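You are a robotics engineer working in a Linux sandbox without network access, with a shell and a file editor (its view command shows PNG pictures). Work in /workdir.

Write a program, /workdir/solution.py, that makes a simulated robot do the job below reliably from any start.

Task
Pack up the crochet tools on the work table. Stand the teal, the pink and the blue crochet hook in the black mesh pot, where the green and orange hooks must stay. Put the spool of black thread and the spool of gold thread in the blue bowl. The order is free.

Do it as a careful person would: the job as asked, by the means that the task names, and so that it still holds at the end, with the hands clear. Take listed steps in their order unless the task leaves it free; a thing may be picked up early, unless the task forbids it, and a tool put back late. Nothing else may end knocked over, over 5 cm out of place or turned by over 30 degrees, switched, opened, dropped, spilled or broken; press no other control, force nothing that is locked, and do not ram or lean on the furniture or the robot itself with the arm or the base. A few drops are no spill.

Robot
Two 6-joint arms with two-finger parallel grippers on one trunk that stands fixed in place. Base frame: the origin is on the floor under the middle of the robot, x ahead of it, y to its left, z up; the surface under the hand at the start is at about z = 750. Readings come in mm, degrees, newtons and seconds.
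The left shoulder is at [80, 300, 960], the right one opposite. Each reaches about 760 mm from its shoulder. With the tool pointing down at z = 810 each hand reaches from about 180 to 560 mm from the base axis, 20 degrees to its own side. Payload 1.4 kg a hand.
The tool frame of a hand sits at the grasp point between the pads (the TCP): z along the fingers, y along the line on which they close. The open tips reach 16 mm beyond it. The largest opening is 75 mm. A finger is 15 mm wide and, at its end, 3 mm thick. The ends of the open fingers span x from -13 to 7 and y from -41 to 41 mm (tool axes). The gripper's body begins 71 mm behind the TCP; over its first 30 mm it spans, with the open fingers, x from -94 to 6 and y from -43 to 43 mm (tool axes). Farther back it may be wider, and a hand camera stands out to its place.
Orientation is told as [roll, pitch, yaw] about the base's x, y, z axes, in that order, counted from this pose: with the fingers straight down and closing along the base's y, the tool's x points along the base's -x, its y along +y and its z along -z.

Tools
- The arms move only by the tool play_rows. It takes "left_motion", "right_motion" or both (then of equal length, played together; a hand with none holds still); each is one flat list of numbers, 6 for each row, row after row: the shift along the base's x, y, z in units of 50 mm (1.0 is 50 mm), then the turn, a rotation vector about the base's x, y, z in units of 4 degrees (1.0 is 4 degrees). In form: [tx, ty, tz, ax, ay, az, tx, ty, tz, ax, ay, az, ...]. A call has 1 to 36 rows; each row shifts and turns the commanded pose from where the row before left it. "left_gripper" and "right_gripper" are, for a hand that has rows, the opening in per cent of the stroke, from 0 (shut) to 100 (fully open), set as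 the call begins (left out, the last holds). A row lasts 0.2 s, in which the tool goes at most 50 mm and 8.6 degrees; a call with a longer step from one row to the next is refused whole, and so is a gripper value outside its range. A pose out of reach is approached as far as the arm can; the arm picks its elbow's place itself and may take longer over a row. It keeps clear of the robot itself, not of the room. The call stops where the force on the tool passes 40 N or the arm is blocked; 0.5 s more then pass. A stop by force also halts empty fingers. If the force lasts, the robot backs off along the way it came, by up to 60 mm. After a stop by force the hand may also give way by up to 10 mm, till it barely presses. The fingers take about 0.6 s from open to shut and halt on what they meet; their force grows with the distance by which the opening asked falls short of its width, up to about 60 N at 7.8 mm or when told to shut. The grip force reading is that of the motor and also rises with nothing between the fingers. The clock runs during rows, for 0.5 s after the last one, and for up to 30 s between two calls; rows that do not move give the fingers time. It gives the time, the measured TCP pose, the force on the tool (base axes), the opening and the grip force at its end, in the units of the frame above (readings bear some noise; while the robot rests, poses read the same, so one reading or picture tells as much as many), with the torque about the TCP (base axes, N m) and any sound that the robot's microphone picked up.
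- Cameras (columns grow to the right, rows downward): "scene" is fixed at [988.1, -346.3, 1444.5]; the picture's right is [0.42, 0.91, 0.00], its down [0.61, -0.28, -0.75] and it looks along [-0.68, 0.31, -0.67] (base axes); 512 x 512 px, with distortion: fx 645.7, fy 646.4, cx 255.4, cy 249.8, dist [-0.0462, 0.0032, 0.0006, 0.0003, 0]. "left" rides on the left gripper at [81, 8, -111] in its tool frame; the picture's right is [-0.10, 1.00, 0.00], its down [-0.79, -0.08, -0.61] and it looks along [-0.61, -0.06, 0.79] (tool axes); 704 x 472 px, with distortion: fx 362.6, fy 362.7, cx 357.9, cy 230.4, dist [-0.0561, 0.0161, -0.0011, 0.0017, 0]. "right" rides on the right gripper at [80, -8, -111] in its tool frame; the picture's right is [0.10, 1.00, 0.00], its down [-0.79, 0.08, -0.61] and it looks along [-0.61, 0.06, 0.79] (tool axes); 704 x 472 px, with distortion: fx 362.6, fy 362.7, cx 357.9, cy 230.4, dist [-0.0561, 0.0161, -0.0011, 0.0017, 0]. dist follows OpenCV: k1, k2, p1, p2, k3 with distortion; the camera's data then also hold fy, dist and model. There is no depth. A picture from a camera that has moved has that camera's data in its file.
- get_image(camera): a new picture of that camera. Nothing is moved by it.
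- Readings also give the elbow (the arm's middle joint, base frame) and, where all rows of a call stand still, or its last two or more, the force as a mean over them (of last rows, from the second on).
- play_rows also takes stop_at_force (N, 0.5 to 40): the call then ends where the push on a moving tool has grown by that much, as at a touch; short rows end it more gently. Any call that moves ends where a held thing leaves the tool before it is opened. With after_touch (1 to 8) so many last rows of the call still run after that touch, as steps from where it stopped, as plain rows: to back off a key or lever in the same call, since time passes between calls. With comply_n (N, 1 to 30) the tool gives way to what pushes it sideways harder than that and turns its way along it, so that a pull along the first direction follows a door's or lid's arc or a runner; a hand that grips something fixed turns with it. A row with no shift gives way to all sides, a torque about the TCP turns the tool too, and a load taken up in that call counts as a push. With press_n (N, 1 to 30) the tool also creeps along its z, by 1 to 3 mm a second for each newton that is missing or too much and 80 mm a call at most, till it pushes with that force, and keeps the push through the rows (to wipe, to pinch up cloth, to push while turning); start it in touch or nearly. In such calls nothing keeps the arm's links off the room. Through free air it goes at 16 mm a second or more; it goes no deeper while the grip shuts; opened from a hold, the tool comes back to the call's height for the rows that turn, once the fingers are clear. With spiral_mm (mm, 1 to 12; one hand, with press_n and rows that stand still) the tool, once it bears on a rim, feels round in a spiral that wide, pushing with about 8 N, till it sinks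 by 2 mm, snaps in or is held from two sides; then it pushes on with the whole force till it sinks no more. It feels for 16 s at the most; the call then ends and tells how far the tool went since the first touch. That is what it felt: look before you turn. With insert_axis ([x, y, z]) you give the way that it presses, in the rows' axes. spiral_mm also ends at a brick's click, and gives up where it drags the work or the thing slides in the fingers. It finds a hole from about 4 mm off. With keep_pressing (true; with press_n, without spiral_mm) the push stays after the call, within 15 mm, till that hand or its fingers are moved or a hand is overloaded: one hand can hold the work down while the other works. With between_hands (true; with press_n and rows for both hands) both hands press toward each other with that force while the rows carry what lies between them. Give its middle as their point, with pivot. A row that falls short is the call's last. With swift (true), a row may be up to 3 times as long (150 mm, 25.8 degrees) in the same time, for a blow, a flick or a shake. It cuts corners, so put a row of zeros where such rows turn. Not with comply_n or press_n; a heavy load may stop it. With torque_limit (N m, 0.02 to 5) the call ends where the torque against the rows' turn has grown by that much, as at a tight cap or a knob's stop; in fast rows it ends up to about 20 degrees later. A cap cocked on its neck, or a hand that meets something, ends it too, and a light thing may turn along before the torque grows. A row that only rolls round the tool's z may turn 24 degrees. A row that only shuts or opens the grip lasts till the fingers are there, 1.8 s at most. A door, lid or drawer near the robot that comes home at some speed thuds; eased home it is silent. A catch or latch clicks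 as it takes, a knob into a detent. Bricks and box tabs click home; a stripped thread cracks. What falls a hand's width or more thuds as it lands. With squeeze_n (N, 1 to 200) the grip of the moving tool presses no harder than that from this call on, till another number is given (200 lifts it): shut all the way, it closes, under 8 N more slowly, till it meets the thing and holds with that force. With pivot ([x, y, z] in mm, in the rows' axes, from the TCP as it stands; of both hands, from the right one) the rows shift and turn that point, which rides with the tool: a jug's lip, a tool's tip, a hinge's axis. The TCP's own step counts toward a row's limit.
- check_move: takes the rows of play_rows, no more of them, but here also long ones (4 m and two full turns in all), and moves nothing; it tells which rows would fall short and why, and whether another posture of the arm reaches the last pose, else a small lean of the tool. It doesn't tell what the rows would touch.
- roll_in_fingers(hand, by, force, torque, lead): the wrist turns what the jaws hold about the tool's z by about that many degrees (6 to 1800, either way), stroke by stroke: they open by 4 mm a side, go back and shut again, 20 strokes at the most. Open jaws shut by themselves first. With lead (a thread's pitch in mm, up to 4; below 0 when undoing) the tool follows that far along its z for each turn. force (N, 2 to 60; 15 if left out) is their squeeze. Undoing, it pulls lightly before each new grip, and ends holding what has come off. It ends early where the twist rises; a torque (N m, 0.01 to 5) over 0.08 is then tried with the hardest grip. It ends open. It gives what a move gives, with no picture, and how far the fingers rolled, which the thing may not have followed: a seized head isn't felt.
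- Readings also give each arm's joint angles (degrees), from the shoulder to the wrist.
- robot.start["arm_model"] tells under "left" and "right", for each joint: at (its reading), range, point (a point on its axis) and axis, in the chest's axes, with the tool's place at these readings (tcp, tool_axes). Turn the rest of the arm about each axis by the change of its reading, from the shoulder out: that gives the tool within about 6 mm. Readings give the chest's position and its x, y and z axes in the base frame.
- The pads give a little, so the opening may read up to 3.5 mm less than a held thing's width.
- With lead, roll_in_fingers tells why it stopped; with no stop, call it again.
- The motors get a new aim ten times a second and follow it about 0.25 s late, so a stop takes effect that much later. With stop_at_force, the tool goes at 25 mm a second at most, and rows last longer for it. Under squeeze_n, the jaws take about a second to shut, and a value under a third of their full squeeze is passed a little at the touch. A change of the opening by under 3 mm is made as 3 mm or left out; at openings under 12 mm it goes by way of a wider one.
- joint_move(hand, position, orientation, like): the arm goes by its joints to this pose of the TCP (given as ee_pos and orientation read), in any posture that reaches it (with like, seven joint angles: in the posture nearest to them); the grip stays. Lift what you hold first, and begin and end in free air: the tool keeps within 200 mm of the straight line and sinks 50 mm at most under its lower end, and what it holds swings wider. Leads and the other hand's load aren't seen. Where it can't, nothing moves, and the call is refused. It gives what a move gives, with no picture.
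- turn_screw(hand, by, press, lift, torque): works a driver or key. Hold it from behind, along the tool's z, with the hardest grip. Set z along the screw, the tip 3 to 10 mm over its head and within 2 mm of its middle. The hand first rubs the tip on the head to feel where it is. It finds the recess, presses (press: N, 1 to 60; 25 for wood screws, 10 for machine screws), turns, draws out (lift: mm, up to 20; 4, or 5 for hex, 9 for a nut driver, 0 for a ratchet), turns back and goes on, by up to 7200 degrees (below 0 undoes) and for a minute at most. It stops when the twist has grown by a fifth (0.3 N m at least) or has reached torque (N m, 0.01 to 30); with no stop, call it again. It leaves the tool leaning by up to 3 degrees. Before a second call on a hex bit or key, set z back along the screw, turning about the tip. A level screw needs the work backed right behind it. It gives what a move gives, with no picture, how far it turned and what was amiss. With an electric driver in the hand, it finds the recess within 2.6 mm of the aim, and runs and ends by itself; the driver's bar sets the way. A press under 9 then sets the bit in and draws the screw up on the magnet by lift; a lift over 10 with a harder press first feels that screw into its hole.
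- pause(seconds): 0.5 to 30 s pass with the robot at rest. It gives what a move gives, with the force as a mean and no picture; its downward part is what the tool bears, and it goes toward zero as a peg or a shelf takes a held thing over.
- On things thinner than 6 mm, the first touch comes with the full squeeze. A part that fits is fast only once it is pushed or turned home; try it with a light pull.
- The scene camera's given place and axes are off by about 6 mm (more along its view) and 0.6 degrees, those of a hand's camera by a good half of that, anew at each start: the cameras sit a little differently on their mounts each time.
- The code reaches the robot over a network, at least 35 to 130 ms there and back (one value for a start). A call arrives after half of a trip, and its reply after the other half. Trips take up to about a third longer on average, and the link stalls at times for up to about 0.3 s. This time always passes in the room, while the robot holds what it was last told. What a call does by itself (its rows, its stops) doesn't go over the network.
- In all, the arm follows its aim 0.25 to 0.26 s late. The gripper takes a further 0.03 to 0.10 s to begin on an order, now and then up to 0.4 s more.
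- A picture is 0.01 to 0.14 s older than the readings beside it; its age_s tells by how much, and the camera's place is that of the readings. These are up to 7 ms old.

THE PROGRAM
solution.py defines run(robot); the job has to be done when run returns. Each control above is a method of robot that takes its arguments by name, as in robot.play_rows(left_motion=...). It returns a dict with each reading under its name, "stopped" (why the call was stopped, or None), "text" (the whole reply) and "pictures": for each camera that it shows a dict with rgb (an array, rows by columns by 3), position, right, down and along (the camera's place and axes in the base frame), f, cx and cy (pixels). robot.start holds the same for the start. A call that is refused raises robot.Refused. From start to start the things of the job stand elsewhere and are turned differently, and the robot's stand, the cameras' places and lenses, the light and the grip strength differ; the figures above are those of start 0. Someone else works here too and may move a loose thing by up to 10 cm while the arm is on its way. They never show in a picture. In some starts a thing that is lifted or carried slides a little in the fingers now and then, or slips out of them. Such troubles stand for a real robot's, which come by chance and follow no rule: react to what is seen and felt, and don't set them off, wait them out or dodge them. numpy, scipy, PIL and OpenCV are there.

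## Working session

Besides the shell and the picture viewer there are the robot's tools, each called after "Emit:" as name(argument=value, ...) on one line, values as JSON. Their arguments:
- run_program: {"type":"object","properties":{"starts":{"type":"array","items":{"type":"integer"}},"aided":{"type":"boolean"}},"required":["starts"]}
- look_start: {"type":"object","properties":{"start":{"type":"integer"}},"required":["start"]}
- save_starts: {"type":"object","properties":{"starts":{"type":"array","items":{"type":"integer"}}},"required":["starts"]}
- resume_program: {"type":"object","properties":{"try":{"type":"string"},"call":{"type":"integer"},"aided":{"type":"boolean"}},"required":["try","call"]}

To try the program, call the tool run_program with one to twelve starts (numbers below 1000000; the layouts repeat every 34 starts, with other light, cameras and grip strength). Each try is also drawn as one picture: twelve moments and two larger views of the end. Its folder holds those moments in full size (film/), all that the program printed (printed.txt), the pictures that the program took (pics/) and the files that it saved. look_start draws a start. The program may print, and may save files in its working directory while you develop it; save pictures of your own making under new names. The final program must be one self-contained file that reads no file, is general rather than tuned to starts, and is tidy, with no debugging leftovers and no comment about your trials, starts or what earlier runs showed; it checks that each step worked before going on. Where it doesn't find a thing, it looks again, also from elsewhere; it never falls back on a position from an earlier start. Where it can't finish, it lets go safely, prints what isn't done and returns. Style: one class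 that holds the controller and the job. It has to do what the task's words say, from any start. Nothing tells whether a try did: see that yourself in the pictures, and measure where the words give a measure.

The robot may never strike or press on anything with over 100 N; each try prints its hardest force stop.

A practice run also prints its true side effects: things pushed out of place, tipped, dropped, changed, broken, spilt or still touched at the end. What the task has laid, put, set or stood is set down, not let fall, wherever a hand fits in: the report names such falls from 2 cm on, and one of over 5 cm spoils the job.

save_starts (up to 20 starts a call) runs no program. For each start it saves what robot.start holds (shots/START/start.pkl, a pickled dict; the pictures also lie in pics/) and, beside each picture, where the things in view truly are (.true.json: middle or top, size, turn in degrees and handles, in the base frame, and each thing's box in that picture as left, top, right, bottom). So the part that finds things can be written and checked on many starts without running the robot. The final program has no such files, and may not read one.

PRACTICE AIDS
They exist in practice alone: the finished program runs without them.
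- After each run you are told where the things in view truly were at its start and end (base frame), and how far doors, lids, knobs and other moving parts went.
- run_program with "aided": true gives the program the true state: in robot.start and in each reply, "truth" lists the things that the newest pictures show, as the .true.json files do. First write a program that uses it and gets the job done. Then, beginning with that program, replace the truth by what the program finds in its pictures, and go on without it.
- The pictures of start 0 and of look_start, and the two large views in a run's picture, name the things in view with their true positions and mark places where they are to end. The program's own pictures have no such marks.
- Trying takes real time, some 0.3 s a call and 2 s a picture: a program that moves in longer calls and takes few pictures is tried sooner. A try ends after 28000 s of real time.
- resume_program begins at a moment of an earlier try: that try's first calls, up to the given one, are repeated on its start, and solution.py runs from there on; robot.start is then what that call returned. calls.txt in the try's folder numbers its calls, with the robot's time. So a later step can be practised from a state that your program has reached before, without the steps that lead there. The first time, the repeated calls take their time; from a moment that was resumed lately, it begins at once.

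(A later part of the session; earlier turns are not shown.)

```bash
cd /workdir && cat src/a_head* src/b_kin* src/c_cam*
```

```text
"""Pack up the crochet tools: three hooks into the mesh pot, two spools into the blue bowl.

The robot first photographs the table with both hand cameras and calibrates its arms on the
cloth's texture. Every grasp and every release is then planned against what the cameras show,
looked at again from close by, and checked afterwards. Units are mm and degrees, in the base frame.
"""
from types import SimpleNamespace as Record

import cv2
import numpy as np
from scipy import ndimage
from scipy.optimize import least_squares, minimize
from scipy.spatial.transform import Rotation

TABLE = 750.0
UP = np.array([0.0, 0.0, 1.0])

# ---------------------------------------------------------------- the arms

SIDE = {"left": 1, "right": -1}
OTHER = {"left": "right", "right": "left"}
STROKE = 75.0
UPPER_ARM, FOREARM, WRIST, STRAIGHT_ELBOW = 264.0, 252.25, 74.0, 13.76
WRIST_TO_TCP = np.array([44.0, 0.0, 166.3])
JOINT_LOW = np.array([-148.0, -88.0, 30.0, -88.0, 2.0, -118.0])
JOINT_HIGH = np.array([173.0, 118.0, 175.0, 88.0, 178.0, 118.0])
FINGERS_DOWN = np.diag([-1.0, 1.0, -1.0])
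LINK_WEIGHTS = np.array([13.7, 9.8, 4.9, 3.9, 6.9])

# By how much friction makes each link trail its command, and which share of that the motor does not read.
FRICTION = np.array([0.32, 0.45, 0.3, 0.2, 0.28, 0.26])
UNREAD = np.array([0.44, 0, 0, 0, 0.28, 0.15])

# An arm's calibration: 6 joint offsets, 3 for the shift of its foot, 4 for the sag of joints 2 to 5
# per N m, 6 for the seat of its camera and 3 for the tilt of its foot. These are the prior's mean and spread.
ARM_MEAN = np.array([0.0] * 9 + [0.04, 0.11, 0.31, 0.63] + [0, 0, -1.3, 0, 0, 0] + [0, -1.0, 0])
ARM_SPREAD = np.array([1, 1, 1, 3, 3, 3, 12, 8, 5, 0.015, 0.04, 0.07, 0.12, 0.7, 0.5, 0.9, 0.35, 0.35, 0.35, 0.2, 0.4, 0.01])


def unit(v):
    return v / np.maximum(np.linalg.norm(v, axis=-1, keepdims=True), 1e-9)


def turn(axis, degrees):
    """Rotation matrices about the x, y or z axis (0, 1, 2)."""
    a = np.radians(degrees)
    i, j = (axis + 1) % 3, (axis + 2) % 3
    m = np.zeros(np.shape(a) + (3, 3))
    m[..., axis, axis] = 1
    m[..., i, i] = m[..., j, j] = np.cos(a)
    m[..., j, i] = np.sin(a)
    m[..., i, j] = -np.sin(a)
    return m


def from_rotvec(degrees):
    return Rotation.from_rotvec(degrees, degrees=True).as_matrix()


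def to_rotvec(matrix):
    return Rotation.from_matrix(matrix).as_rotvec(degrees=True)


def attitude(heading, pitch=0.0, bank=0.0, roll=0.0):
    """Tool axes for fingers that lean from straight down toward a heading, the camera behind them."""
    return turn(2, heading) @ turn(0, bank) @ turn(1, np.negative(pitch)) @ FINGERS_DOWN @ turn(2, roll)


def foot(hand):
    return np.array([60.0, 300.0 * SIDE[hand], 960.0])


def chain(hand, q):
    """Shoulder, elbow, wrist joint, wrist centre and TCP, the wrist's axes and the tool's axes."""
    q1, q2, q3, q4, q5, q6 = np.moveaxis(q, -1, 0)
    swing = turn(2, -SIDE[hand] * q1)
    wrist_axes = swing @ turn(1, q2 + q3 + q4)
    tool = wrist_axes @ turn(0, -SIDE[hand] * (q5 - 90)) @ turn(2, -SIDE[hand] * q6)
    links = [foot(hand) + 20 * swing[..., 0], UPPER_ARM * (swing @ turn(1, q2))[..., 2],
             FOREARM * (swing @ turn(1, q2 + q3 - STRAIGHT_ELBOW))[..., 2],
             WRIST * wrist_axes[..., 2], tool @ WRIST_TO_TCP]
    return np.cumsum(np.stack(links, -2), -2), wrist_axes, tool


def forward(hand, q):
    points, _, tool = chain(hand, q)
    return points[..., 4, :], tool


def inverse(hand, p, axes):
    """Joint angles for a tool pose; out of reach, the elbow's angle lies below its range."""
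    w = p - axes @ WRIST_TO_TCP - foot(hand)
    swing = np.degrees(np.arctan2(w[..., 1], w[..., 0]))
    m = turn(2, -swing) @ axes
    pitch = np.arctan2(m[..., 0, 2], m[..., 2, 2]) % (2 * np.pi)
    out = np.hypot(w[..., 0], w[..., 1]) - 20 - WRIST * np.sin(pitch)
    rise = w[..., 2] - WRIST * np.cos(pitch)
    cosine = (out ** 2 + rise ** 2 - UPPER_ARM ** 2 - FOREARM ** 2) / (2 * UPPER_ARM * FOREARM)
    bend = np.arccos(np.clip(cosine, -1, 1)) - np.sqrt(2 * np.maximum(cosine - 1, 0))
    lift = np.arctan2(out, rise) - np.arctan2(FOREARM * np.sin(bend), UPPER_ARM + FOREARM * np.cos(bend))
    q2, q3 = np.degrees(lift), np.degrees(bend) + STRAIGHT_ELBOW
    q5 = 90 + SIDE[hand] * np.degrees(np.arcsin(np.clip(m[..., 1, 2], -1, 1)))
    q6 = -SIDE[hand] * np.degrees(np.arctan2(m[..., 1, 0], m[..., 1, 1]))
    return np.stack([-SIDE[hand] * swing, q2, q3, np.degrees(pitch) - q2 - q3, q5, q6], -1)


def joint_margin(q):
    return np.minimum(q - JOINT_LOW, JOINT_HIGH - q).min(-1)


def within_limits(q):
    """Joint angles held to their ranges; where the elbow is too straight, the hand is drawn in along the arm."""
    short = np.maximum(JOINT_LOW[2] - q[..., 2:3], 0)
    return np.clip(q + short * [0, -0.5, 1, -0.5, 0, 0], JOINT_LOW, JOINT_HIGH)


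def joint_error(hand, q, calibration):
    """How far the links stand from the motors' readings: fixed offsets and sag under their weight."""
    points, wrist_axes, tool = chain(hand, q)
    masses = np.concatenate([(points[..., :3, :] + points[..., 1:4, :]) / 2, points[..., 3:4, :],
                             (points[..., 4, :] + tool @ [-40.0, 0, -95])[..., None, :]], -2)
    error = np.zeros(np.shape(q)) + calibration[:6]
    for j in range(4):
        axis = wrist_axes[..., 1] if j < 3 else -SIDE[hand] * wrist_axes[..., 0]
        moment = (LINK_WEIGHTS[j:, None] * (masses[..., j:, :] - points[..., j:j + 1, :])).sum(-2) / 1000
        error[..., j + 1] += calibration[9 + j] * (moment[..., 0] * axis[..., 1] - moment[..., 1] * axis[..., 0])
    return error


def true_chain(hand, q, calibration):
    """Where the joints and the TCP truly are at the motors' angles, and the tool's axes."""
    points, _, tool = chain(hand, q + joint_error(hand, q, calibration))
    tilt = from_rotvec(calibration[19:])
    return (points - foot(hand)) @ tilt.T + foot(hand) + calibration[6:9], tilt @ tool


def true_pose(hand, q, calibration):
    points, tool = true_chain(hand, q, calibration)
    return points[..., 4, :], tool


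def motor_angles(hand, p, axes, calibration):
    tilt = from_rotvec(calibration[19:])
    q = inverse(hand, (p - calibration[6:9] - foot(hand)) @ tilt + foot(hand), tilt.T @ axes)
    return q - joint_error(hand, q - calibration[:6], calibration)
# ---------------------------------------------------------------- cameras

# Hull of one finger, measured from its pad, and the outlines of both as the left camera sees them.
FINGER_HULL = np.array([(7, 0, 17), (7, 3.5, 16), (7, 10, -14), (7, 25, -54), (7, 25, -72), (7, 2, -72),
                        (-6, 0, 17), (-13, 0, 13), (-60, 2, -30), (-94, 2, -50), (-94, 25, -72)], float)
FINGER_OUTLINES = [
    [(6, -40.8, 15.4), (6, -43, 6), (6, -45.3, -7.5), (6, -46.6, -12.7), (6, -50.7, -21.2), (6, -54.8, -29.8)],
    [(6, 40.5, 13.9), (6, 42.4, 1.5), (6, 45, -10.6), (6, 47.1, -16.7), (6, 51.7, -28.7)],
    [(4.5, -37.5, 16.4), (-1.6, -37.5, 15.7), (-8.1, -38, 13.8), (-18.2, -38.7, 5.5), (-36.5, -40, -12.4)],
    [(4.1, 37.5, 17.7), (-5.3, 37.5, 18.7), (-15.1, 38, 13.9), (-25.4, 38.7, 5.7), (-41.7, 40, -11.4)]]


def nominal_seat(hand):
    """Place and axes (right, down, along) of a hand's camera in the tool frame."""
    s = SIDE[hand]
    axes = [[-0.0974 * s, -0.787, -0.6092], [0.9952, -0.077 * s, -0.0597 * s], [0, -0.6122, 0.7907]]
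    return np.array([80.45, 7.9 * s, -111.5]), Rotation.from_matrix(axes).as_matrix()


def make_view(name, picture):
    axes = Rotation.from_matrix(np.column_stack([picture[k] for k in ("right", "down", "along")])).as_matrix()
    lens = np.array([[picture["f"], 0, picture["cx"]], [0, picture.get("fy", picture["f"]), picture["cy"]], [0, 0, 1.0]])
    return Record(name=name, rgb=np.asarray(picture["rgb"]), place=np.array(picture["position"], float), axes=axes,
                  lens=lens, dist=np.array(picture.get("dist", np.zeros(5)), float))


def project(view, points):
    """Pixels of points; what lies behind or far beside the camera lands outside the picture."""
    c = (points - view.place) @ view.axes
    depth = np.maximum(c[..., 2], 0.6 * np.hypot(c[..., 0], c[..., 1]) + 1e-6)
    x, y = c[..., 0] / depth, c[..., 1] / depth
    k1, k2, p1, p2, k3 = view.dist
    r2 = x * x + y * y
    gain = 1 + r2 * (k1 + r2 * (k2 + r2 * k3))
    u = x * gain + 2 * p1 * x * y + p2 * (r2 + 2 * x * x)
    v = y * gain + 2 * p2 * x * y + p1 * (r2 + 2 * y * y)
    return np.stack([view.lens[0, 0] * u + view.lens[0, 2], view.lens[1, 1] * v + view.lens[1, 2]], -1)


def rays(view, pixels):
    flat = cv2.undistortPoints(np.asarray(pixels, float).reshape(-1, 1, 2), view.lens, view.dist)[:, 0]
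    return unit(np.column_stack([flat, np.ones(len(flat))]) @ view.axes.T)


def meet_plane(origin, directions, point, normal=UP):
    return origin + directions * (((point - origin) @ normal) / (directions @ normal))[..., None]


def sample(image, pixels):
    """The image's values at pixels of any shape; 0 outside."""
    flat = pixels.reshape(-1, 2).astype(np.float32)
    rows = np.resize(flat, (-(-len(flat) // 512), 512, 2))
    values = cv2.remap(image, rows, None, cv2.INTER_LINEAR)
    return values.reshape((-1,) + image.shape[2:])[:len(flat)].reshape(pixels.shape[:-1] + image.shape[2:])


def blur(image, sigma):
    return cv2.GaussianBlur(image, (0, 0), sigma)


def fill_hull(mask, view, points):
    ahead = (points - view.place) @ view.axes[:, 2] > 5
    if ahead.sum() > 2:
        cv2.fillConvexPoly(mask, cv2.convexHull(project(view, points[ahead]).astype(np.int32)), 1)
    return mask


def robot_mask(view, arms, margin):
    """1 where the robot hides the room; arms maps a hand to its joint points, tool axes and opening."""
    mask = np.zeros(view.rgb.shape[:2], np.uint8)
    ball = unit(np.array(np.meshgrid(*[[-1.0, 0, 1]] * 3)).reshape(3, -1).T)
    for hand, (joints, tool, opening) in arms.items():
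        for s in (1, -1):
            fill_hull(mask, view, joints[4] + ((FINGER_HULL + [0, opening / 2, 0]) * [1, s, 1]) @ tool.T)
        body = np.array(np.meshgrid([7.0, -95], [-50.0, 50], [-63.0, -100])).reshape(3, -1).T
        fill_hull(mask, view, joints[4] + body @ tool.T)
        if hand != view.name:
            neck, stalk, lens = joints[4] + np.array([[-44, 0, -100], [-20, 0, -124], [86, 0, -124]]) @ tool.T
            for a, b, radius in [(joints[0], joints[1], 45), (joints[1], joints[2], 45), (joints[2], joints[3], 62),
                                 (joints[3], neck, 42), (stalk, lens, 14)]:
                fill_hull(mask, view, np.vstack([a + radius * ball, b + radius * ball]))
    return cv2.dilate(mask, np.ones((2 * margin + 1,) * 2, np.uint8))


def seat_from_fingers(hand, views):
    """The camera's place in the tool frame, from the outline of the open fingers, which never moves."""
    slopes = []
    for view in views:
        grey = blur(np.log(view.rgb.mean(2, dtype=np.float32) + 10), 0.8)
        slopes.append(np.hypot(cv2.Sobel(grey, cv2.CV_32F, 1, 0), cv2.Sobel(grey, cv2.CV_32F, 0, 1)))
    edges = np.sqrt(np.minimum(np.median(slopes, 0), 0.8)).astype(np.float32)
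    edges -= blur(edges, 5)
    outline = np.vstack([np.linspace(a, b, 8) for line in FINGER_OUTLINES for a, b in zip(line, line[1:])])
    outline[:, 1] *= SIDE[hand]
    place, axes = nominal_seat(hand)
    camera = Record(place=np.zeros(3), axes=axes, lens=views[0].lens, dist=views[0].dist)
    for span, steps, sigma in ((10, 21, 1.5), (1.6, 9, 0.7), (0.4, 9, 0.5)):
        places = place + np.array(np.meshgrid(*[np.linspace(-span, span, steps)] * 3)).reshape(3, -1).T
        place = places[sample(blur(edges, sigma), project(camera, outline - places[:, None])).mean(1).argmax()]
    return place


# ---------------------------------------------------------------- registration on the cloth

def table_grid(step):
    x, y = np.meshgrid(np.arange(270.0, 920, step), np.arange(-500.0, 500, step), indexing="ij")
    return np.stack([x, y, np.full_like(x, TABLE)], -1)


CLOTH_STEP = 1.5
CLOTH = table_grid(CLOTH_STEP)


def pixel_size(view, points):
    """Length on the table that one pixel covers."""
    return ((points - view.place) ** 2).sum(-1) / max(view.place[2] - TABLE, 1) / view.lens[0, 0]


def cloth_texture(view):
    """The bare cloth's mottling as seen from above, and the weight that each of its cells deserves."""
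    smooth = blur(view.rgb.astype(np.float32), 1.2)
    bare = (np.ptp(smooth, axis=2) < 0.22 * (smooth.max(2) + 25)) & (smooth.mean(2) < 115) & (view.hidden == 0)
    bare = cv2.erode(bare.astype(np.uint8), np.ones((5, 5), np.uint8)).astype(np.float32)
    pixels, size = project(view, CLOTH), pixel_size(view, CLOTH)
    valid = ((sample(bare, pixels) > 0.99) & (size < 3.5)).astype(np.float32)
    grey = sample(np.log(blur(view.rgb.mean(2, dtype=np.float32), 0.8) + 12), pixels) * valid
    fine, broad = (blur(grey, sigma) / (blur(valid, sigma) + 1e-4) for sigma in (1.2, 7))
    return np.clip(fine - broad, -0.12, 0.12) * valid, (valid / (1 + size)).astype(np.float32)


def blend_textures(textures):
    weight = sum(w for _, w in textures)
    return sum(t * w for t, w in textures) / (weight + 1e-6), weight


def match_textures(a, b, radius, step=16, half=16):
    """Pairs of table points at which two textures show the same patch, outliers removed."""
    shared = cv2.blur(((a[1] > 0) & (b[1] > 0)).astype(np.float32), (2 * half + 1,) * 2)
    edge = half + radius
    pairs = []
    for i, j in np.argwhere(shared[edge:-edge:step, edge:-edge:step] > 0.7) * step + edge:
        fit = cv2.matchTemplate(b[0][i - edge:i + edge + 1, j - edge:j + edge + 1],
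                                a[0][i - half:i + half + 1, j - half:j + half + 1], cv2.TM_CCOEFF_NORMED)
        r, c = np.unravel_index(fit.argmax(), fit.shape)
        if fit[r, c] > 0.5 and 0 < r < 2 * radius and 0 < c < 2 * radius:
            peak = [k - radius + (f[0] - f[2]) / (2 * (f[0] + f[2] - 2 * f[1]) - 1e-9)
                    for k, f in ((r, fit[r - 1:r + 2, c]), (c, fit[r, c - 1:c + 2]))]
            pairs.append((CLOTH[i, j], CLOTH[i, j] + CLOTH_STEP * np.append(peak, 0)))
    pairs = np.array(pairs).reshape(-1, 2, 3)
    if len(pairs) < 8:
        return pairs[:0]
    warp, inliers = cv2.findHomography(pairs[:, 0, :2].copy(), pairs[:, 1, :2].copy(), cv2.RANSAC, 3.0)
    return pairs[:0] if warp is None or inliers.sum() < 8 else pairs[inliers.ravel() > 0]


def register(view, reference, radii, spread):
    """Correct a view's pose till its cloth agrees with the reference; False leaves it as it was."""
    place, axes, change = view.place, view.axes, np.zeros(6)
    for radius in radii:
        pairs = match_textures(cloth_texture(view), reference, radius, step=12)
        if len(pairs) < 10:
            view.place, view.axes = place, axes
            return False
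        seen = (pairs[:, 0] - view.place) @ view.axes

        def misfit(x):
            hits = meet_plane(place + x[:3], seen @ (from_rotvec(x[3:]) @ axes).T, TABLE * UP)
            return np.append((hits - pairs[:, 1])[:, :2], x / np.repeat(spread, 3))

        change = least_squares(misfit, change, loss="soft_l1").x
        view.place, view.axes = place + change[:3], from_rotvec(change[3:]) @ axes
    return True


def camera_pose(hand, q, seat, calibration):
    p, tool = true_pose(hand, q, calibration)
    return p + tool @ (seat + calibration[13:16]), tool @ from_rotvec(calibration[16:19]) @ nominal_seat(hand)[1]


def soften(errors, scale):
    """Errors for a least-squares fit in which outliers count less."""
    return errors / (1 + (errors / scale) ** 2) ** 0.25


def adjust(views, seats, calibrations, scene_pose):
    """Bundle adjustment of the views' poses and both arms' calibrations over all pairs of views."""
    textures = [cloth_texture(view) for view in views]
    index, seen, spread = [], [], []
    for a in range(len(views)):
        for b in range(a):
            pairs = match_textures(textures[a], textures[b], 6, step=22)
            index += [(a, b)] * len(pairs)
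            seen.append(np.stack([(pairs[:, k] - views[v].place) @ views[v].axes for k, v in enumerate((a, b))], 1))
            spread.append(0.6 + 0.3 * (pixel_size(views[a], pairs[:, 0]) + pixel_size(views[b], pairs[:, 1])))
    index, seen, spread = np.array(index, int).reshape(-1, 2), np.vstack(seen), np.concatenate(spread)
    places, axes = np.array([v.place for v in views]), np.array([v.axes for v in views])
    own = {name: [i for i, v in enumerate(views) if v.name == name] for name in ("scene", *SIDE)}

    def unpack(x):
        change = x[:6 * len(views)].reshape(-1, 6)
        arms = dict(zip(SIDE, x[6 * len(views):].reshape(2, -1)))
        return places + change[:, :3], from_rotvec(change[:, 3:]) @ axes, arms

    def misfit(x):
        place, axis, arms = unpack(x)
        hits = meet_plane(place[index], np.einsum("nkij,nkj->nki", axis[index], seen), TABLE * UP)
        terms = [soften((hits[:, 0] - hits[:, 1])[:, :2] / spread[:, None], 1)]
        for name, rows in own.items():
            if rows and name == "scene":
                terms += [(place[rows] - scene_pose[0]) / 5, to_rotvec(axis[rows] @ scene_pose[1].T) / 0.45]
            elif rows:
                p, a = camera_pose(name, np.array([views[i].q for i in rows]), seats[name], arms[name])
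                terms += [soften((place[rows] - p) / 0.7, 1.5), soften(to_rotvec(axis[rows] @ a.transpose(0, 2, 1)) / 0.13, 1.5)]
        terms += [(arms[hand] - ARM_MEAN) / ARM_SPREAD for hand in SIDE]
        return np.concatenate([t.ravel() for t in terms])

    start = np.concatenate([np.zeros(6 * len(views)), calibrations["left"], calibrations["right"]])
    place, axis, arms = unpack(least_squares(misfit, start, method="lm", ftol=1e-3, max_nfev=8 * len(start)).x)
    for view, p, a in zip(views, place, axis):
        view.place, view.axes = p, a
    return arms
```

```bash
cd /workdir && cat src/d_see* src/e_room*
```

```text
# ---------------------------------------------------------------- finding things

HOOK_LENGTH = 149.0
HOOK_RADIUS = {"teal": 2.0, "pink": 2.2, "blue": 3.0, "green": 2.2, "orange": 2.5}
SPOOL_RADIUS, SPOOL_LENGTH = 10.0, 56.0
SPOOL_TILTS = (0, 28, 45, 62, 77, 90)
BOWL_RADIUS, BOWL_RIM, BOWL_FLOOR = 54.5, TABLE + 46, TABLE + 4
POT_RADIUS, POT_RIM, POT_FLOOR = 40.0, TABLE + 98, TABLE + 4
CLOTH_TINT = np.array([1.07, 0.975, 0.955])

# Hue, its tolerance and the least saturation of each colour.
HUES = {"teal": (186, 15, 0.3), "pink": (334, 17, 0.25), "blue": (224, 15, 0.35), "green": (120, 45, 0.16),
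        "orange": (24, 15, 0.45), "gold": (40, 24, 0.38), "bowl": (205, 19, 0.15)}


def ramp(x, low, high):
    return np.clip((x - low) / (high - low), 0, 1)


def develop(view):
    """Balance a view's colours on the cloth and note the cloth's brightness."""
    pixels = project(view, CLOTH[100::5, ::5].reshape(-1, 3))
    colours = sample(view.rgb.astype(np.float32), pixels)[seen_at(view, pixels)]
    colours = colours[(np.ptp(colours, axis=1) < 0.3 * colours.max(1)) & (colours.mean(1) < 120)]
    cloth = np.median(colours, 0) if len(colours) > 50 else 50 * CLOTH_TINT
    view.level = float(cloth.mean())
    view.colour = blur((view.rgb * (CLOTH_TINT * view.level / cloth)).astype(np.float32), 0.6)
    view.maps = {}


def seen_at(view, pixels):
    return sample(1 - view.hidden, pixels) > 0


def colour_map(view, name):
    """How much each pixel looks like the named colour, from 0 to 255."""
    if name not in view.maps:
        hue, saturation, value = cv2.split(cv2.cvtColor(view.colour, cv2.COLOR_RGB2HSV))
        level = min(view.level, 60)
        if name == "white":
            red, _, blue = cv2.split(view.colour)
            likeness = ramp(value / level, 1.6, 2.6) * ramp(saturation, 0.45, 0.33) * ramp(red / (blue + 1), 0.8, 0.92)
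        elif name == "black":
            likeness = ramp(view.colour[..., 1] / level, 2.0, 1.3) * (1 - colour_map(view, "gold") / 255) * (1 - colour_map(view, "bowl") / 255)
        elif name == "wire":
            grey = np.log(view.colour.min(2) + 10)
            likeness = ramp(cv2.morphologyEx(grey, cv2.MORPH_TOPHAT, np.ones((9, 9))), 0.1, 0.7)
        elif name == "clutter":
            likeness = np.maximum(ramp(value / view.level, 2.0, 2.6), ramp(saturation * value / (value + 30), 0.2, 0.3))
        else:
            centre, tolerance, least = HUES[name]
            likeness = (ramp(np.abs((hue - centre + 180) % 360 - 180), tolerance, 0.6 * tolerance)
                        * ramp(saturation, 0.6 * least, 1.2 * least) * ramp(saturation * value / level, 0.5 * least, 1.5 * least))
        if name in HOOK_RADIUS:
            # Leave out the faint glow that a hook casts on the cloth, and fill in the highlight along its middle.
            chroma = likeness * saturation * value
            likeness *= ramp(chroma / (cv2.dilate(chroma, np.ones((21, 21))) + 1e-3), 0.15, 0.4)
            likeness = cv2.morphologyEx(likeness, cv2.MORPH_CLOSE, np.ones((7, 7)))
        view.maps[name] = (255.49 * likeness * (1 - view.hidden)).astype(np.uint8)
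    return view.maps[name]


def look_up(view, name, points):
    """A colour's likeness (0 to 1) at points in space, and whether the view shows them."""
    pixels = project(view, points)
    return sample(colour_map(view, name), pixels) / np.float32(255), seen_at(view, pixels)


def ring(radius, count):
    angles = np.linspace(0, 2 * np.pi, count, endpoint=False)
    return radius * np.column_stack([np.cos(angles), np.sin(angles), np.zeros(count)])


def pixel_span(view, points):
    return np.linalg.norm(points - view.place, axis=-1, keepdims=True) / view.lens[0, 0]


def ridge(views, name, points, direction):
    """Mean contrast of a hook's colour against both sides of it, and the weight of the views that show it."""
    total, weight = 0.0, 0.0
    for view in views:
        span = pixel_span(view, points)
        aslant = np.cross(direction, unit(points - view.place))
        across = unit(aslant)
        core, seen = look_up(view, name, points + 0.5 * HOOK_RADIUS[name] * np.multiply.outer([-1, 1], across))
        sides, _ = look_up(view, name, points + np.multiply.outer([-1, 1], across * (HOOK_RADIUS[name] + 3 + 2 * span)))
        share = seen.all(0) * np.linalg.norm(aslant, axis=-1) / (0.7 + span[..., 0])
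        total, weight = total + share * np.maximum(core.mean(0) - sides.max(0), 0), weight + share
    return total / np.maximum(weight, 1e-6), weight


def hook_cloud(views, name, plane, inside):
    """Points where a hook's colour is seen: on a plane, or else at the depth on which the views agree."""
    cloud = [np.zeros((0, 3))]
    for view in views:
        mask = (colour_map(view, name) > 127).astype(np.uint8)
        depth = cv2.distanceTransform(mask, cv2.DIST_L2, 3)
        pixels = np.argwhere((depth > 0) & (depth >= cv2.dilate(depth, np.ones((3, 3)))))[:, ::-1]
        if len(pixels):
            directions = rays(view, pixels[::len(pixels) // 200 + 1])
            if plane:
                cloud.append(meet_plane(view.place, directions, *plane))
            else:
                points = view.place + directions[:, None] * np.arange(60.0, 620, 2)[:, None] * (1 + (view.name == "scene"))
                votes = sum(look_up(other, name, points)[0] for other in views if other is not view) * inside(points)
                best = votes.argmax(1)
                cloud.append(points[np.arange(len(best)), best][votes.max(1) > 0.5])
    cloud = np.vstack(cloud)
    return cloud[inside(cloud)]


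def centre_hook(views, name, ends, plane, slack):
    """Shift a hook's ends sideways onto the middle of its colour in all views, within about slack of a plane if given."""
    t = np.linspace(0.04, 0.96, 24)[:, None]
    taps = np.linspace(-1, 1, 17)[:, None]
    for reach in (5.0, 3.5, 3.0):
        direction, points = unit(ends[1] - ends[0]), ends[0] + t * (ends[1] - ends[0])
        free = frame(direction, [0.01, 0, 1])[:, 1:].T
        rows, offsets = [0.15 * np.eye(4)], [np.zeros(4)]
        if plane:
            rows.append(np.kron(np.eye(2), free @ plane[1]) * 1.5 / slack)
            offsets.append((plane[0] - ends) @ plane[1] * 1.5 / slack)
        for view in views:
            span = pixel_span(view, points)
            across, offset = unit(np.cross(direction, points - view.place)), taps * (HOOK_RADIUS[name] + reach)
            values, seen = look_up(view, name, points + offset[..., None] * across)
            weight = seen.all(0) * ramp(values.max(0) - values[[0, -1]].max(0), 0.2, 0.7) / (0.5 + span[:, 0])
            rows.append(weight[:, None] * np.hstack([(1 - t) * across @ free.T, t * across @ free.T]))
            offsets.append(weight * (values * offset).sum(0) / (values.sum(0) + 1e-6))
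        ends = ends + np.linalg.lstsq(np.vstack(rows), np.concatenate(offsets), rcond=None)[0].reshape(2, -1) @ free
    return ends


def slide_hook(views, name, middles, directions, step, focus=0):
    """For each line, the stretch of a hook's length that shows its colour best: middles, scores, shares seen.

    The higher the focus, the more the stretch goes by the end that is seen best. In doubt, a steep hook stands on the floor.
    """
    along = np.arange(-HOOK_LENGTH, HOOK_LENGTH, step)
    contrast, weight = ridge(views, name, middles[:, None] + along[:, None] * directions[:, None], directions[:, None])
    seen = np.minimum(weight / 0.4, 1)
    gain = (contrast - 0.2) * seen
    vote, gain, share = (ndimage.uniform_filter1d(v, int(HOOK_LENGTH / step), mode="constant")
                         for v in (gain * (weight / (weight.max() + 1e-6)) ** focus, gain, seen))
    rise = directions[:, 2:]
    afloat = middles[:, 2:] + along * rise - HOOK_LENGTH / 2 * np.abs(rise) - POT_FLOOR - 2
    best = (vote + 0.08 * (np.abs(rise) > 0.5) * np.exp(-(afloat / 8) ** 2) - 1e-6 * np.abs(along)).argmax(1)
    rows = np.arange(len(best))
    return middles + along[best, None] * directions, gain[rows, best] + 0.2 * share[rows, best], share[rows, best]


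def fit_hook(views, name, ends, plane=None, slack=0.05):
    """The match for a hook that is nearest to the given ends."""
    ends = centre_hook(views, name, ends, plane, slack)
    direction = unit(ends[1:] - ends[:1])
    middle, score, share = slide_hook(views, name, ends.mean(0)[None], direction, 0.5, focus=4)
    return Record(ends=middle + np.outer([-0.5, 0.5], HOOK_LENGTH * direction), score=score[0], share=share[0])


def find_hook(views, name, inside, plane=None, slack=0.05):
    """The best match for a hook among the points that inside() accepts, on a plane (point, normal) if given."""
    cloud = hook_cloud(views, name, plane, inside)
    if len(cloud) < 6:
        return None
    a, b = cloud[np.random.default_rng(0).integers(len(cloud), size=(2, 3000))]
    keep = np.flatnonzero(np.abs(np.linalg.norm(a - b, axis=1) - 85) < 65)[:500]
    if not len(keep):
        return None
    middles, directions = (a + b)[keep] / 2, unit(a - b)[keep]
    middles, scores, _ = slide_hook(views, name, middles, directions, 7.0)
    lines = [middles[i] + np.outer([-0.5, 0.5], HOOK_LENGTH * directions[i]) for i in np.argsort(-scores)[:4]]
    return best_of([fit_hook(views, name, ends, plane, slack) for ends in lines], 0)


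def spool_score(views, name, middles, axes):
    """How well spools of the named thread match the views: two pale flanges that stand out, and thread between them."""
    patches = [("white", [(27, 0, 0), (27, 7.5, 0), (27, -7.5, 0), (27, 5, 6), (27, 5, -6), (27, -4, 7), (27, -4, -7)]),
               ("white", [(27, 0, 13.5), (27, 0, -13.5), (30, -9, 9), (30, -9, -9), (30, -12.5, 0)]),
               ("white", [(-26.5, 10, 0), (-26.5, 8, 6), (-26.5, 8, -6)]),
               ("white", [(-32, 12, 0), (-27, 3, 14), (-27, 3, -14)]),
               (name, [(t, 8, s) for t in (-17, -6, 6, 17) for s in (-4, 4)]),
               ("gold", [(t, 0, s) for t in (-12, 8) for s in (-14, 14)])]
    total, weight = 0.0, 0.0
    for view in views:
        toward = unit(view.place - middles)
        local = frame(axes * np.where(((toward + 0.5 * UP) * axes).sum(-1, keepdims=True) < 0, -1, 1), toward)
        values, seen = zip(*(look_up(view, colour, carry(middles, local, np.array(points))) for colour, points in patches))
        share = seen[0].all(1) * (seen[4].mean(1) > 0.2) / (0.7 + pixel_span(view, middles)[:, 0])
        total += share * np.array([v.sum(1) / np.maximum(s.sum(1), 1) for v, s in zip(values, seen)])
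        weight += share
    disc, around, flange, beyond, thread, beside = total / (weight + 1e-6)
    hidden_foot = 0.55 * np.abs(axes[:, 2])
    return (np.maximum(disc - 0.75 * around, 0) * ramp(thread - 0.7 * beside, 0.05, 0.7)
            * (hidden_foot + (1 - hidden_foot) * ramp(flange - beyond, 0.05, 0.5)) * weight / (weight + 0.07 * len(views)))


def find_spool(views, name, floor, inside, tilts=(0,), earlier=()):
    """The best match for a spool that rests on a floor at one of the tilts, its middle accepted by inside().

    What already matched in the earlier views belongs to the clutter and is discounted.
    """
    def score(middles, axes):
        scores = spool_score(views, name, middles, axes)
        return scores - spool_score(earlier, name, middles, axes) if earlier else scores

    def paleness(pictures, points):
        values, seen = sum(np.array(look_up(view, "white", points)) for view in pictures)
        return values / np.maximum(seen, 1)

    starts = []
    for tilt in tilts:
        axis = turn(1, tilt) @ UP
        flanges = table_grid(3.0 if tilt else 2.5) + UP * (floor - TABLE + axis @ [SPOOL_RADIUS, 0, SPOOL_LENGTH - 1])
        flanges = flanges[paleness(views, flanges) > (0.25 if tilt > 60 else 0.5)]
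        if earlier and len(flanges):
            flanges = flanges[paleness(earlier, flanges) < 0.5]
        axes = turn(2, np.arange(0, 360, 15 if tilt else 360)) @ axis
        middles, axes = (flanges[:, None] - 27 * axes).reshape(-1, 3), np.tile(axes, (len(flanges), 1))
        middles, axes = middles[inside(middles)], axes[inside(middles)]
        if len(middles):
            scores = score(middles, axes)
            starts.append((scores.max(), middles[scores.argmax()], axes[scores.argmax()]))
    if not starts:
        return None
    _, middle, axis = max(starts, key=lambda start: start[0])
    loose = axis[2] < 0.999
    trials = np.random.default_rng(0).uniform(-1, 1, (2, 1500 if loose else 150, 3))
    for span in (5.0, 3.5, 2.5):
        middles, axes = middle + span * trials[0] * [1, 1, loose], from_rotvec(3 * span * trials[1] * loose) @ axis
        scores = score(middles, axes)
        weights = np.exp((scores - scores.max()) / 0.03)
        middle, axis = weights @ middles / weights.sum(), unit(weights @ axes)
    return Record(ends=middle + np.outer([-0.5, 0.5], SPOOL_LENGTH * axis), score=scores.max())


def aim_at_spool(view, name, ends):
    """A spool shifted across the line of sight to where one view shows it."""
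    middle, axis = ends.mean(0), unit(ends[1:] - ends[:1])
    across = frame(middle - view.place, [0.01, 0, 1])[:, 1:]
    for span in (10.0, 3.0):
        middles = middle + np.column_stack(combinations(*[np.linspace(-span, span, 15)] * 2)) @ across.T
        scores = spool_score([view], name, middles, np.repeat(axis, len(middles), 0))
        weights = np.exp((scores - scores.max()) / 0.04)
        middle = weights @ middles / weights.sum()
    return Record(ends=ends + middle - ends.mean(0), score=scores.max())


def best_of(matches, least):
    return max([match for match in matches if match and match.score > least], key=lambda match: match.score, default=None)


def rim_score(views, name, centres):
    """How well the views show a vessel's rim round each centre: the pot's as a pale line, the bowl's as its outline."""
    outward = ring(1, 60)
    points = centres[:, None] - 1.5 * UP + outward * (POT_RADIUS - 1.5 if name == "pot" else BOWL_RADIUS)
    usual = points.mean(0)
    total, weight = 0.0, 0.0
    for view in views:
        span, toward = pixel_span(view, usual), unit(view.place - usual)
        step = unit(np.cross(np.cross(UP, outward), toward)) * (1.5 + 2 * span)
        brightness = np.log(view.colour[..., 2] + 15)
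        inner, middle, outer = (sample(brightness, project(view, points + k * step)) for k in (-1, 0, 1))
        line, edge = 2 * middle - inner - outer, inner - outer
        seen = seen_at(view, project(view, usual)) & (toward[:, 2] > 0.38)
        if name == "bowl":
            line, edge, seen = edge, line, seen & ((toward * outward).sum(1) < 0.25 * toward[:, 2])
        share = seen / (0.7 + span[:, 0])
        total += (np.clip(line / 0.7, -1, 1) - np.minimum(np.abs(edge), 1) / 3) @ share
        weight += max(share.sum(), 20 / (0.7 + span.mean()) / len(views))
    return total / weight


def fit_rim(views, name, centre, directions):
    """A vessel's centre, shifted in the plane of two directions till its rim fits the views."""
    for span in (9.0, 1.5):
        centres = centre + np.column_stack(combinations(*[np.linspace(-span, span, 19)] * 2)) @ directions.T
        scores = rim_score(views, name, centres)
        weights = np.exp((scores - scores.max()) / 0.03)
        centre = weights @ centres / weights.sum()
    return Record(centre=centre, score=scores.max())


def find_vessel(views, name):
    """The circle at the rim's height that shows the vessel's colour just inside it and lacks it at other radii."""
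    colour, height, radii = (("wire", POT_RIM, POT_RADIUS + np.array([-1.5, -8, 5])) if name == "pot" else
                             ("bowl", BOWL_RIM, BOWL_RADIUS + np.array([-4, 3])))
    cells = table_grid(1.5) + UP * (height - TABLE)
    total, weight = sum(np.array(look_up(view, colour, cells)) / (0.7 + pixel_span(view, cells)[..., 0]) for view in views)
    mean = (total / (weight + 0.05)).astype(np.float32)
    distance = 1.5 * np.hypot(*np.mgrid[-45:46, -45:46])
    bands = np.exp(-((distance - radii[:, None, None]) / 1.8) ** 2)
    bands /= bands.sum((1, 2), keepdims=True)
    scores = cv2.filter2D(mean, -1, bands[0] - bands[1:].mean(0), borderType=cv2.BORDER_CONSTANT)
    return fit_rim(views, name, cells.reshape(-1, 3)[scores.argmax()], np.eye(3)[:, :2])


GROUND_STEP = 2.5
GROUND = table_grid(GROUND_STEP)


def measure_ground(views, shapes):
    """Heights of the clutter on the ground grid, and the table's outline; shapes are point sets to leave out.

    The room is swept level by level: a surface lies where the views agree on its texture.
    """
    layers = []
    for view in views:
        tops = np.zeros(view.hidden.shape, np.float32)
        for points in shapes:
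            tops = np.maximum(tops, fill_hull(np.zeros_like(view.hidden), view, points) * np.float32(points[:, 2].max() - TABLE))
        tops[view.hidden > 0] = np.inf
        layers.append((np.dstack([blur(np.log(view.colour.max(2) + 15), 0.7), tops == 0, colour_map(view, "clutter") / np.float32(255)]), tops))

    def level(height):
        total = energy = count = clutter = empty = 0.0
        for view, (layer, tops) in zip(views, layers):
            pixels = project(view, GROUND + UP * height)
            grey, seen, likeness = cv2.split(sample(layer, pixels))
            seen = (seen > 0.99).astype(np.float32)
            texture = (grey - blur(grey * seen, 2.4) / (blur(seen, 2.4) + 1e-4)) * seen
            texture /= np.sqrt(blur(texture ** 2, 2.4) + 1e-3)
            total, energy, count, clutter = total + texture, energy + texture ** 2, count + seen, clutter + likeness * seen
            empty = empty + sample(((tops > 0) & (tops < height + 3)).astype(np.float32), pixels)
        return blur((total ** 2 - energy) / np.maximum(count * (count - 1), 12), 2.4), clutter / np.maximum(count + empty, 1), count

    levels = np.arange(1.5, 125, 3)
    agreement, clutter, count = (np.array(part) for part in zip(*map(level, levels)))
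    bare = cv2.morphologyEx(((clutter[0] < 0.3) & (count[0] > 1)).astype(np.uint8), cv2.MORPH_OPEN, np.ones((11, 11)))
    parts = ndimage.label(bare)[0]
    cloth = (parts == 1 + np.bincount(parts.ravel())[1:].argmax()).astype(np.uint8)
    table = cv2.fillConvexPoly(np.zeros_like(cloth), cv2.convexHull(cv2.findNonZero(cloth)), 1) > 0
    scores = agreement * ramp(clutter, 0.35, 0.75) * ramp(count, 2, 5) - 0.08 * ramp(levels, 50, 80)[:, None, None]
    scores[0] = np.maximum(agreement[0], 0.1)
    heights = ndimage.grey_opening(ndimage.median_filter(levels[scores.argmax(0)] - levels[0], 5), 6)
    heights = np.maximum(heights + 1.5 * (heights > 0), 3.0 * ((clutter[0] > 0.4) & (count[0] > 1)))
    return heights * ndimage.binary_erosion(table, iterations=4), table


# ---------------------------------------------------------------- shapes and distances

# Balls (x, y, z, radius) that fill a finger, measured from its pad, and the rest of the left hand.
CAMERA_RADIUS = 14.5
FINGER_BALLS = np.array([(x, r, z, r) for z, first, last, count, r in [
    (14.5, -4, 5.5, 3, 1.5), (9, -14, 5, 4, 2.2), (1, -21, 4, 4, 3.2), (-9, -29, 2.5, 5, 4.7),
    (-21, -42, 0.5, 5, 6.7), (-35, -62, -2, 5, 9), (-52, -82, -5, 5, 12)] for x in np.linspace(first, last, count)])
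HAND_BALLS = np.array([(x, y, -80, 20) for x in (-76, -44, -12) for y in (-32, 0, 32)]
                      + [(-44, 0, -115, 32), (-44, 0, -145, 34), (86, 8, -124, CAMERA_RADIUS)]
                      + [(x, 0, -124, 10) for x in (0, 20, 40, 60)], float)
LINK_BALLS = [(0, 0.5, 45), (0, 1, 50), (1, 0.25, 42), (1, 0.5, 42), (1, 0.75, 42), (1, 1, 42), (2, 1, 50)]
PAD = np.array([(7, 16), (-5, 16), (-13, 11), (-30, -12), (7, -12)], float)

# Radius and height of the middle of each vessel's wall.
BOWL_WALL = np.array([(0, 2), (26, 2), (38, 12), (47, 27), (53, 44)], float)
POT_WALL = np.array([(0, 2.5), (38.5, 2.5), (38.5, 96.5)])
FIELD_STEP = 4.0


def is_hook(name):
    return name in HOOK_RADIUS


def combinations(*options):
    """Every combination of the options, one array for each."""
    return [np.asarray(values, float)[index.ravel()] for values, index in zip(options, np.indices([len(o) for o in options]))]


def frame(first, second):
    """Right-handed axes: along the first direction, then toward the second."""
    first, second = np.broadcast_arrays(unit(first), second)
    third = unit(np.cross(first, second))
    return np.stack([first, np.cross(third, first), third], -1)


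def carry(p, axes, points):
    """Points of the tool frame in the base frame."""
    return p[..., None, :] + points @ np.swapaxes(axes, -1, -2)


def way_in(axes):
    """The steepest direction between the open pads, pointing up."""
    return unit(UP - axes[..., 2:, 1] * axes[..., :, 1])


def robot_balls(hand, joints, tool, opening):
    gap = np.multiply.outer(np.broadcast_to(opening, joints.shape[:-2]) / 2, [0, 1, 0])[..., None, :]
    parts = [carry(joints[..., 4, :], tool, (FINGER_BALLS[:, :3] + gap) * [1, s, 1]) for s in (1, -1)]
    parts.append(carry(joints[..., 4, :], tool, HAND_BALLS[:, :3] * [1, SIDE[hand], 1]))
    parts += [(1 - t) * joints[..., i:i + 1, :] + t * joints[..., i + 1:i + 2, :] for i, t, _ in LINK_BALLS]
    radii = np.concatenate([FINGER_BALLS[:, 3], FINGER_BALLS[:, 3], HAND_BALLS[:, 3], [r for _, _, r in LINK_BALLS]])
    return np.concatenate(parts, -2), radii


def thing_balls(name, ends):
    radius, count = (HOOK_RADIUS[name] + 0.5, 20) if is_hook(name) else (SPOOL_RADIUS + 1, 5)
    inset = 0 if is_hook(name) else 0.16
    t = np.linspace(inset, 1 - inset, count)[:, None]
    return (1 - t) * ends[..., :1, :] + t * ends[..., 1:, :], np.full(count, radius)


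def segment_distance(points, a, b):
    t = np.clip((points - a) @ (b - a) / ((b - a) @ (b - a)), 0, 1)
    return np.linalg.norm(points - a - t[..., None] * (b - a), axis=-1)


def from_axis(points, centre):
    return np.linalg.norm((points - centre)[..., :2], axis=-1)


def wall_distance(points, centre, wall):
    section = np.stack([from_axis(points, centre), points[..., 2] - TABLE], -1)
    return np.min([segment_distance(section, a, b) for a, b in zip(wall, wall[1:])], 0)


def thing_distance(points, name, ends):
    if is_hook(name):
        return segment_distance(points, *ends) - HOOK_RADIUS[name] - 0.5
    axis, offset = unit(ends[1] - ends[0]), points - ends.mean(0)
    along = offset @ axis
    beyond = np.stack([np.abs(along) - SPOOL_LENGTH / 2, np.linalg.norm(np.cross(offset, axis), axis=-1) - SPOOL_RADIUS])
    return np.linalg.norm(np.maximum(beyond, 0), axis=0) + np.minimum(beyond.max(0), 0)


def distance_field(heights):
    """Distance to the clutter for every cell of the ground grid, at every FIELD_STEP above the table."""
    levels = np.arange(0, 200, FIELD_STEP, dtype=np.float32)
    field = np.full(heights.shape + levels.shape, 200.0 ** 2, np.float32)
    for top in np.unique(heights[heights > 0]):
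        apart = GROUND_STEP * cv2.distanceTransform((heights < top).astype(np.uint8), cv2.DIST_L2, cv2.DIST_MASK_PRECISE)
        np.minimum(field, apart[..., None] ** 2 + np.maximum(levels - np.float32(top), 0) ** 2, out=field)
    return np.sqrt(field)


def on_grid(values, points):
    """A ground map's or the distance field's values at points."""
    index = (points - GROUND[0, 0]) / [GROUND_STEP, GROUND_STEP, FIELD_STEP]
    return ndimage.map_coordinates(values, np.moveaxis(index, -1, 0)[:values.ndim], order=1, mode="nearest")


def behind_clutter(view, heights, distance):
    """1 where a view's line of sight meets the clutter within a distance."""
    rows, columns = view.hidden.shape
    pixels = np.stack(np.meshgrid(np.arange(2, columns, 4), np.arange(2, rows, 4)), -1)
    points = view.place + rays(view, pixels)[:, None] * np.arange(10, max(distance, 11), 4.0)[:, None]
    tops = on_grid(heights, points)
    met = ((tops > 8) & (points[..., 2] < TABLE + tops)).any(1).reshape(pixels.shape[:2])
    return cv2.resize(met.astype(np.uint8), (columns, rows))


def pad_overlap(ends):
    """How long a stretch of a thing's axis, given in the tool frame, lies well inside the pads."""
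    inward = unit(np.roll(PAD, -1, 0) - PAD) @ [[0, 1], [-1, 0]]
    first, last = (ends[..., k, ::2] @ inward.T - (PAD * inward).sum(1) for k in (0, 1))
    inside = sum(ramp((first + t * (last - first)).min(-1), 0, 5) for t in np.linspace(0.02, 0.98, 25)) / 25
    return inside * np.linalg.norm(ends[..., 1, :] - ends[..., 0, :], axis=-1)


def hook_grips(name, stub, side, lean, depth):
    """A hook's ends in the tool frame, the short one first, and the direction across it toward the fingertips.

    The long end points to the camera's side (1) or away from it (-1), and the fingers lean toward it.
    """
    cosine, sine = np.cos(np.radians(lean)), np.sin(np.radians(lean))
    along, down = np.stack([side * cosine, 0 * sine, sine], -1), np.stack([-side * sine, 0 * sine, cosine], -1)
    corners = np.insert(PAD[:3], 1, 0, axis=1)
    reach = down @ corners.T
    weights = np.exp((reach - reach.max(-1, keepdims=True)) / 2)
    tip = weights @ corners / weights.sum(-1, keepdims=True)
    pinch = tip + down * (reach.max(-1) - (tip * down).sum(-1) - HOOK_RADIUS[name] - depth)[..., None]
    return pinch[..., None, :] + np.stack([-stub, HOOK_LENGTH - stub], -1)[..., None] * along[..., None, :], down
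```

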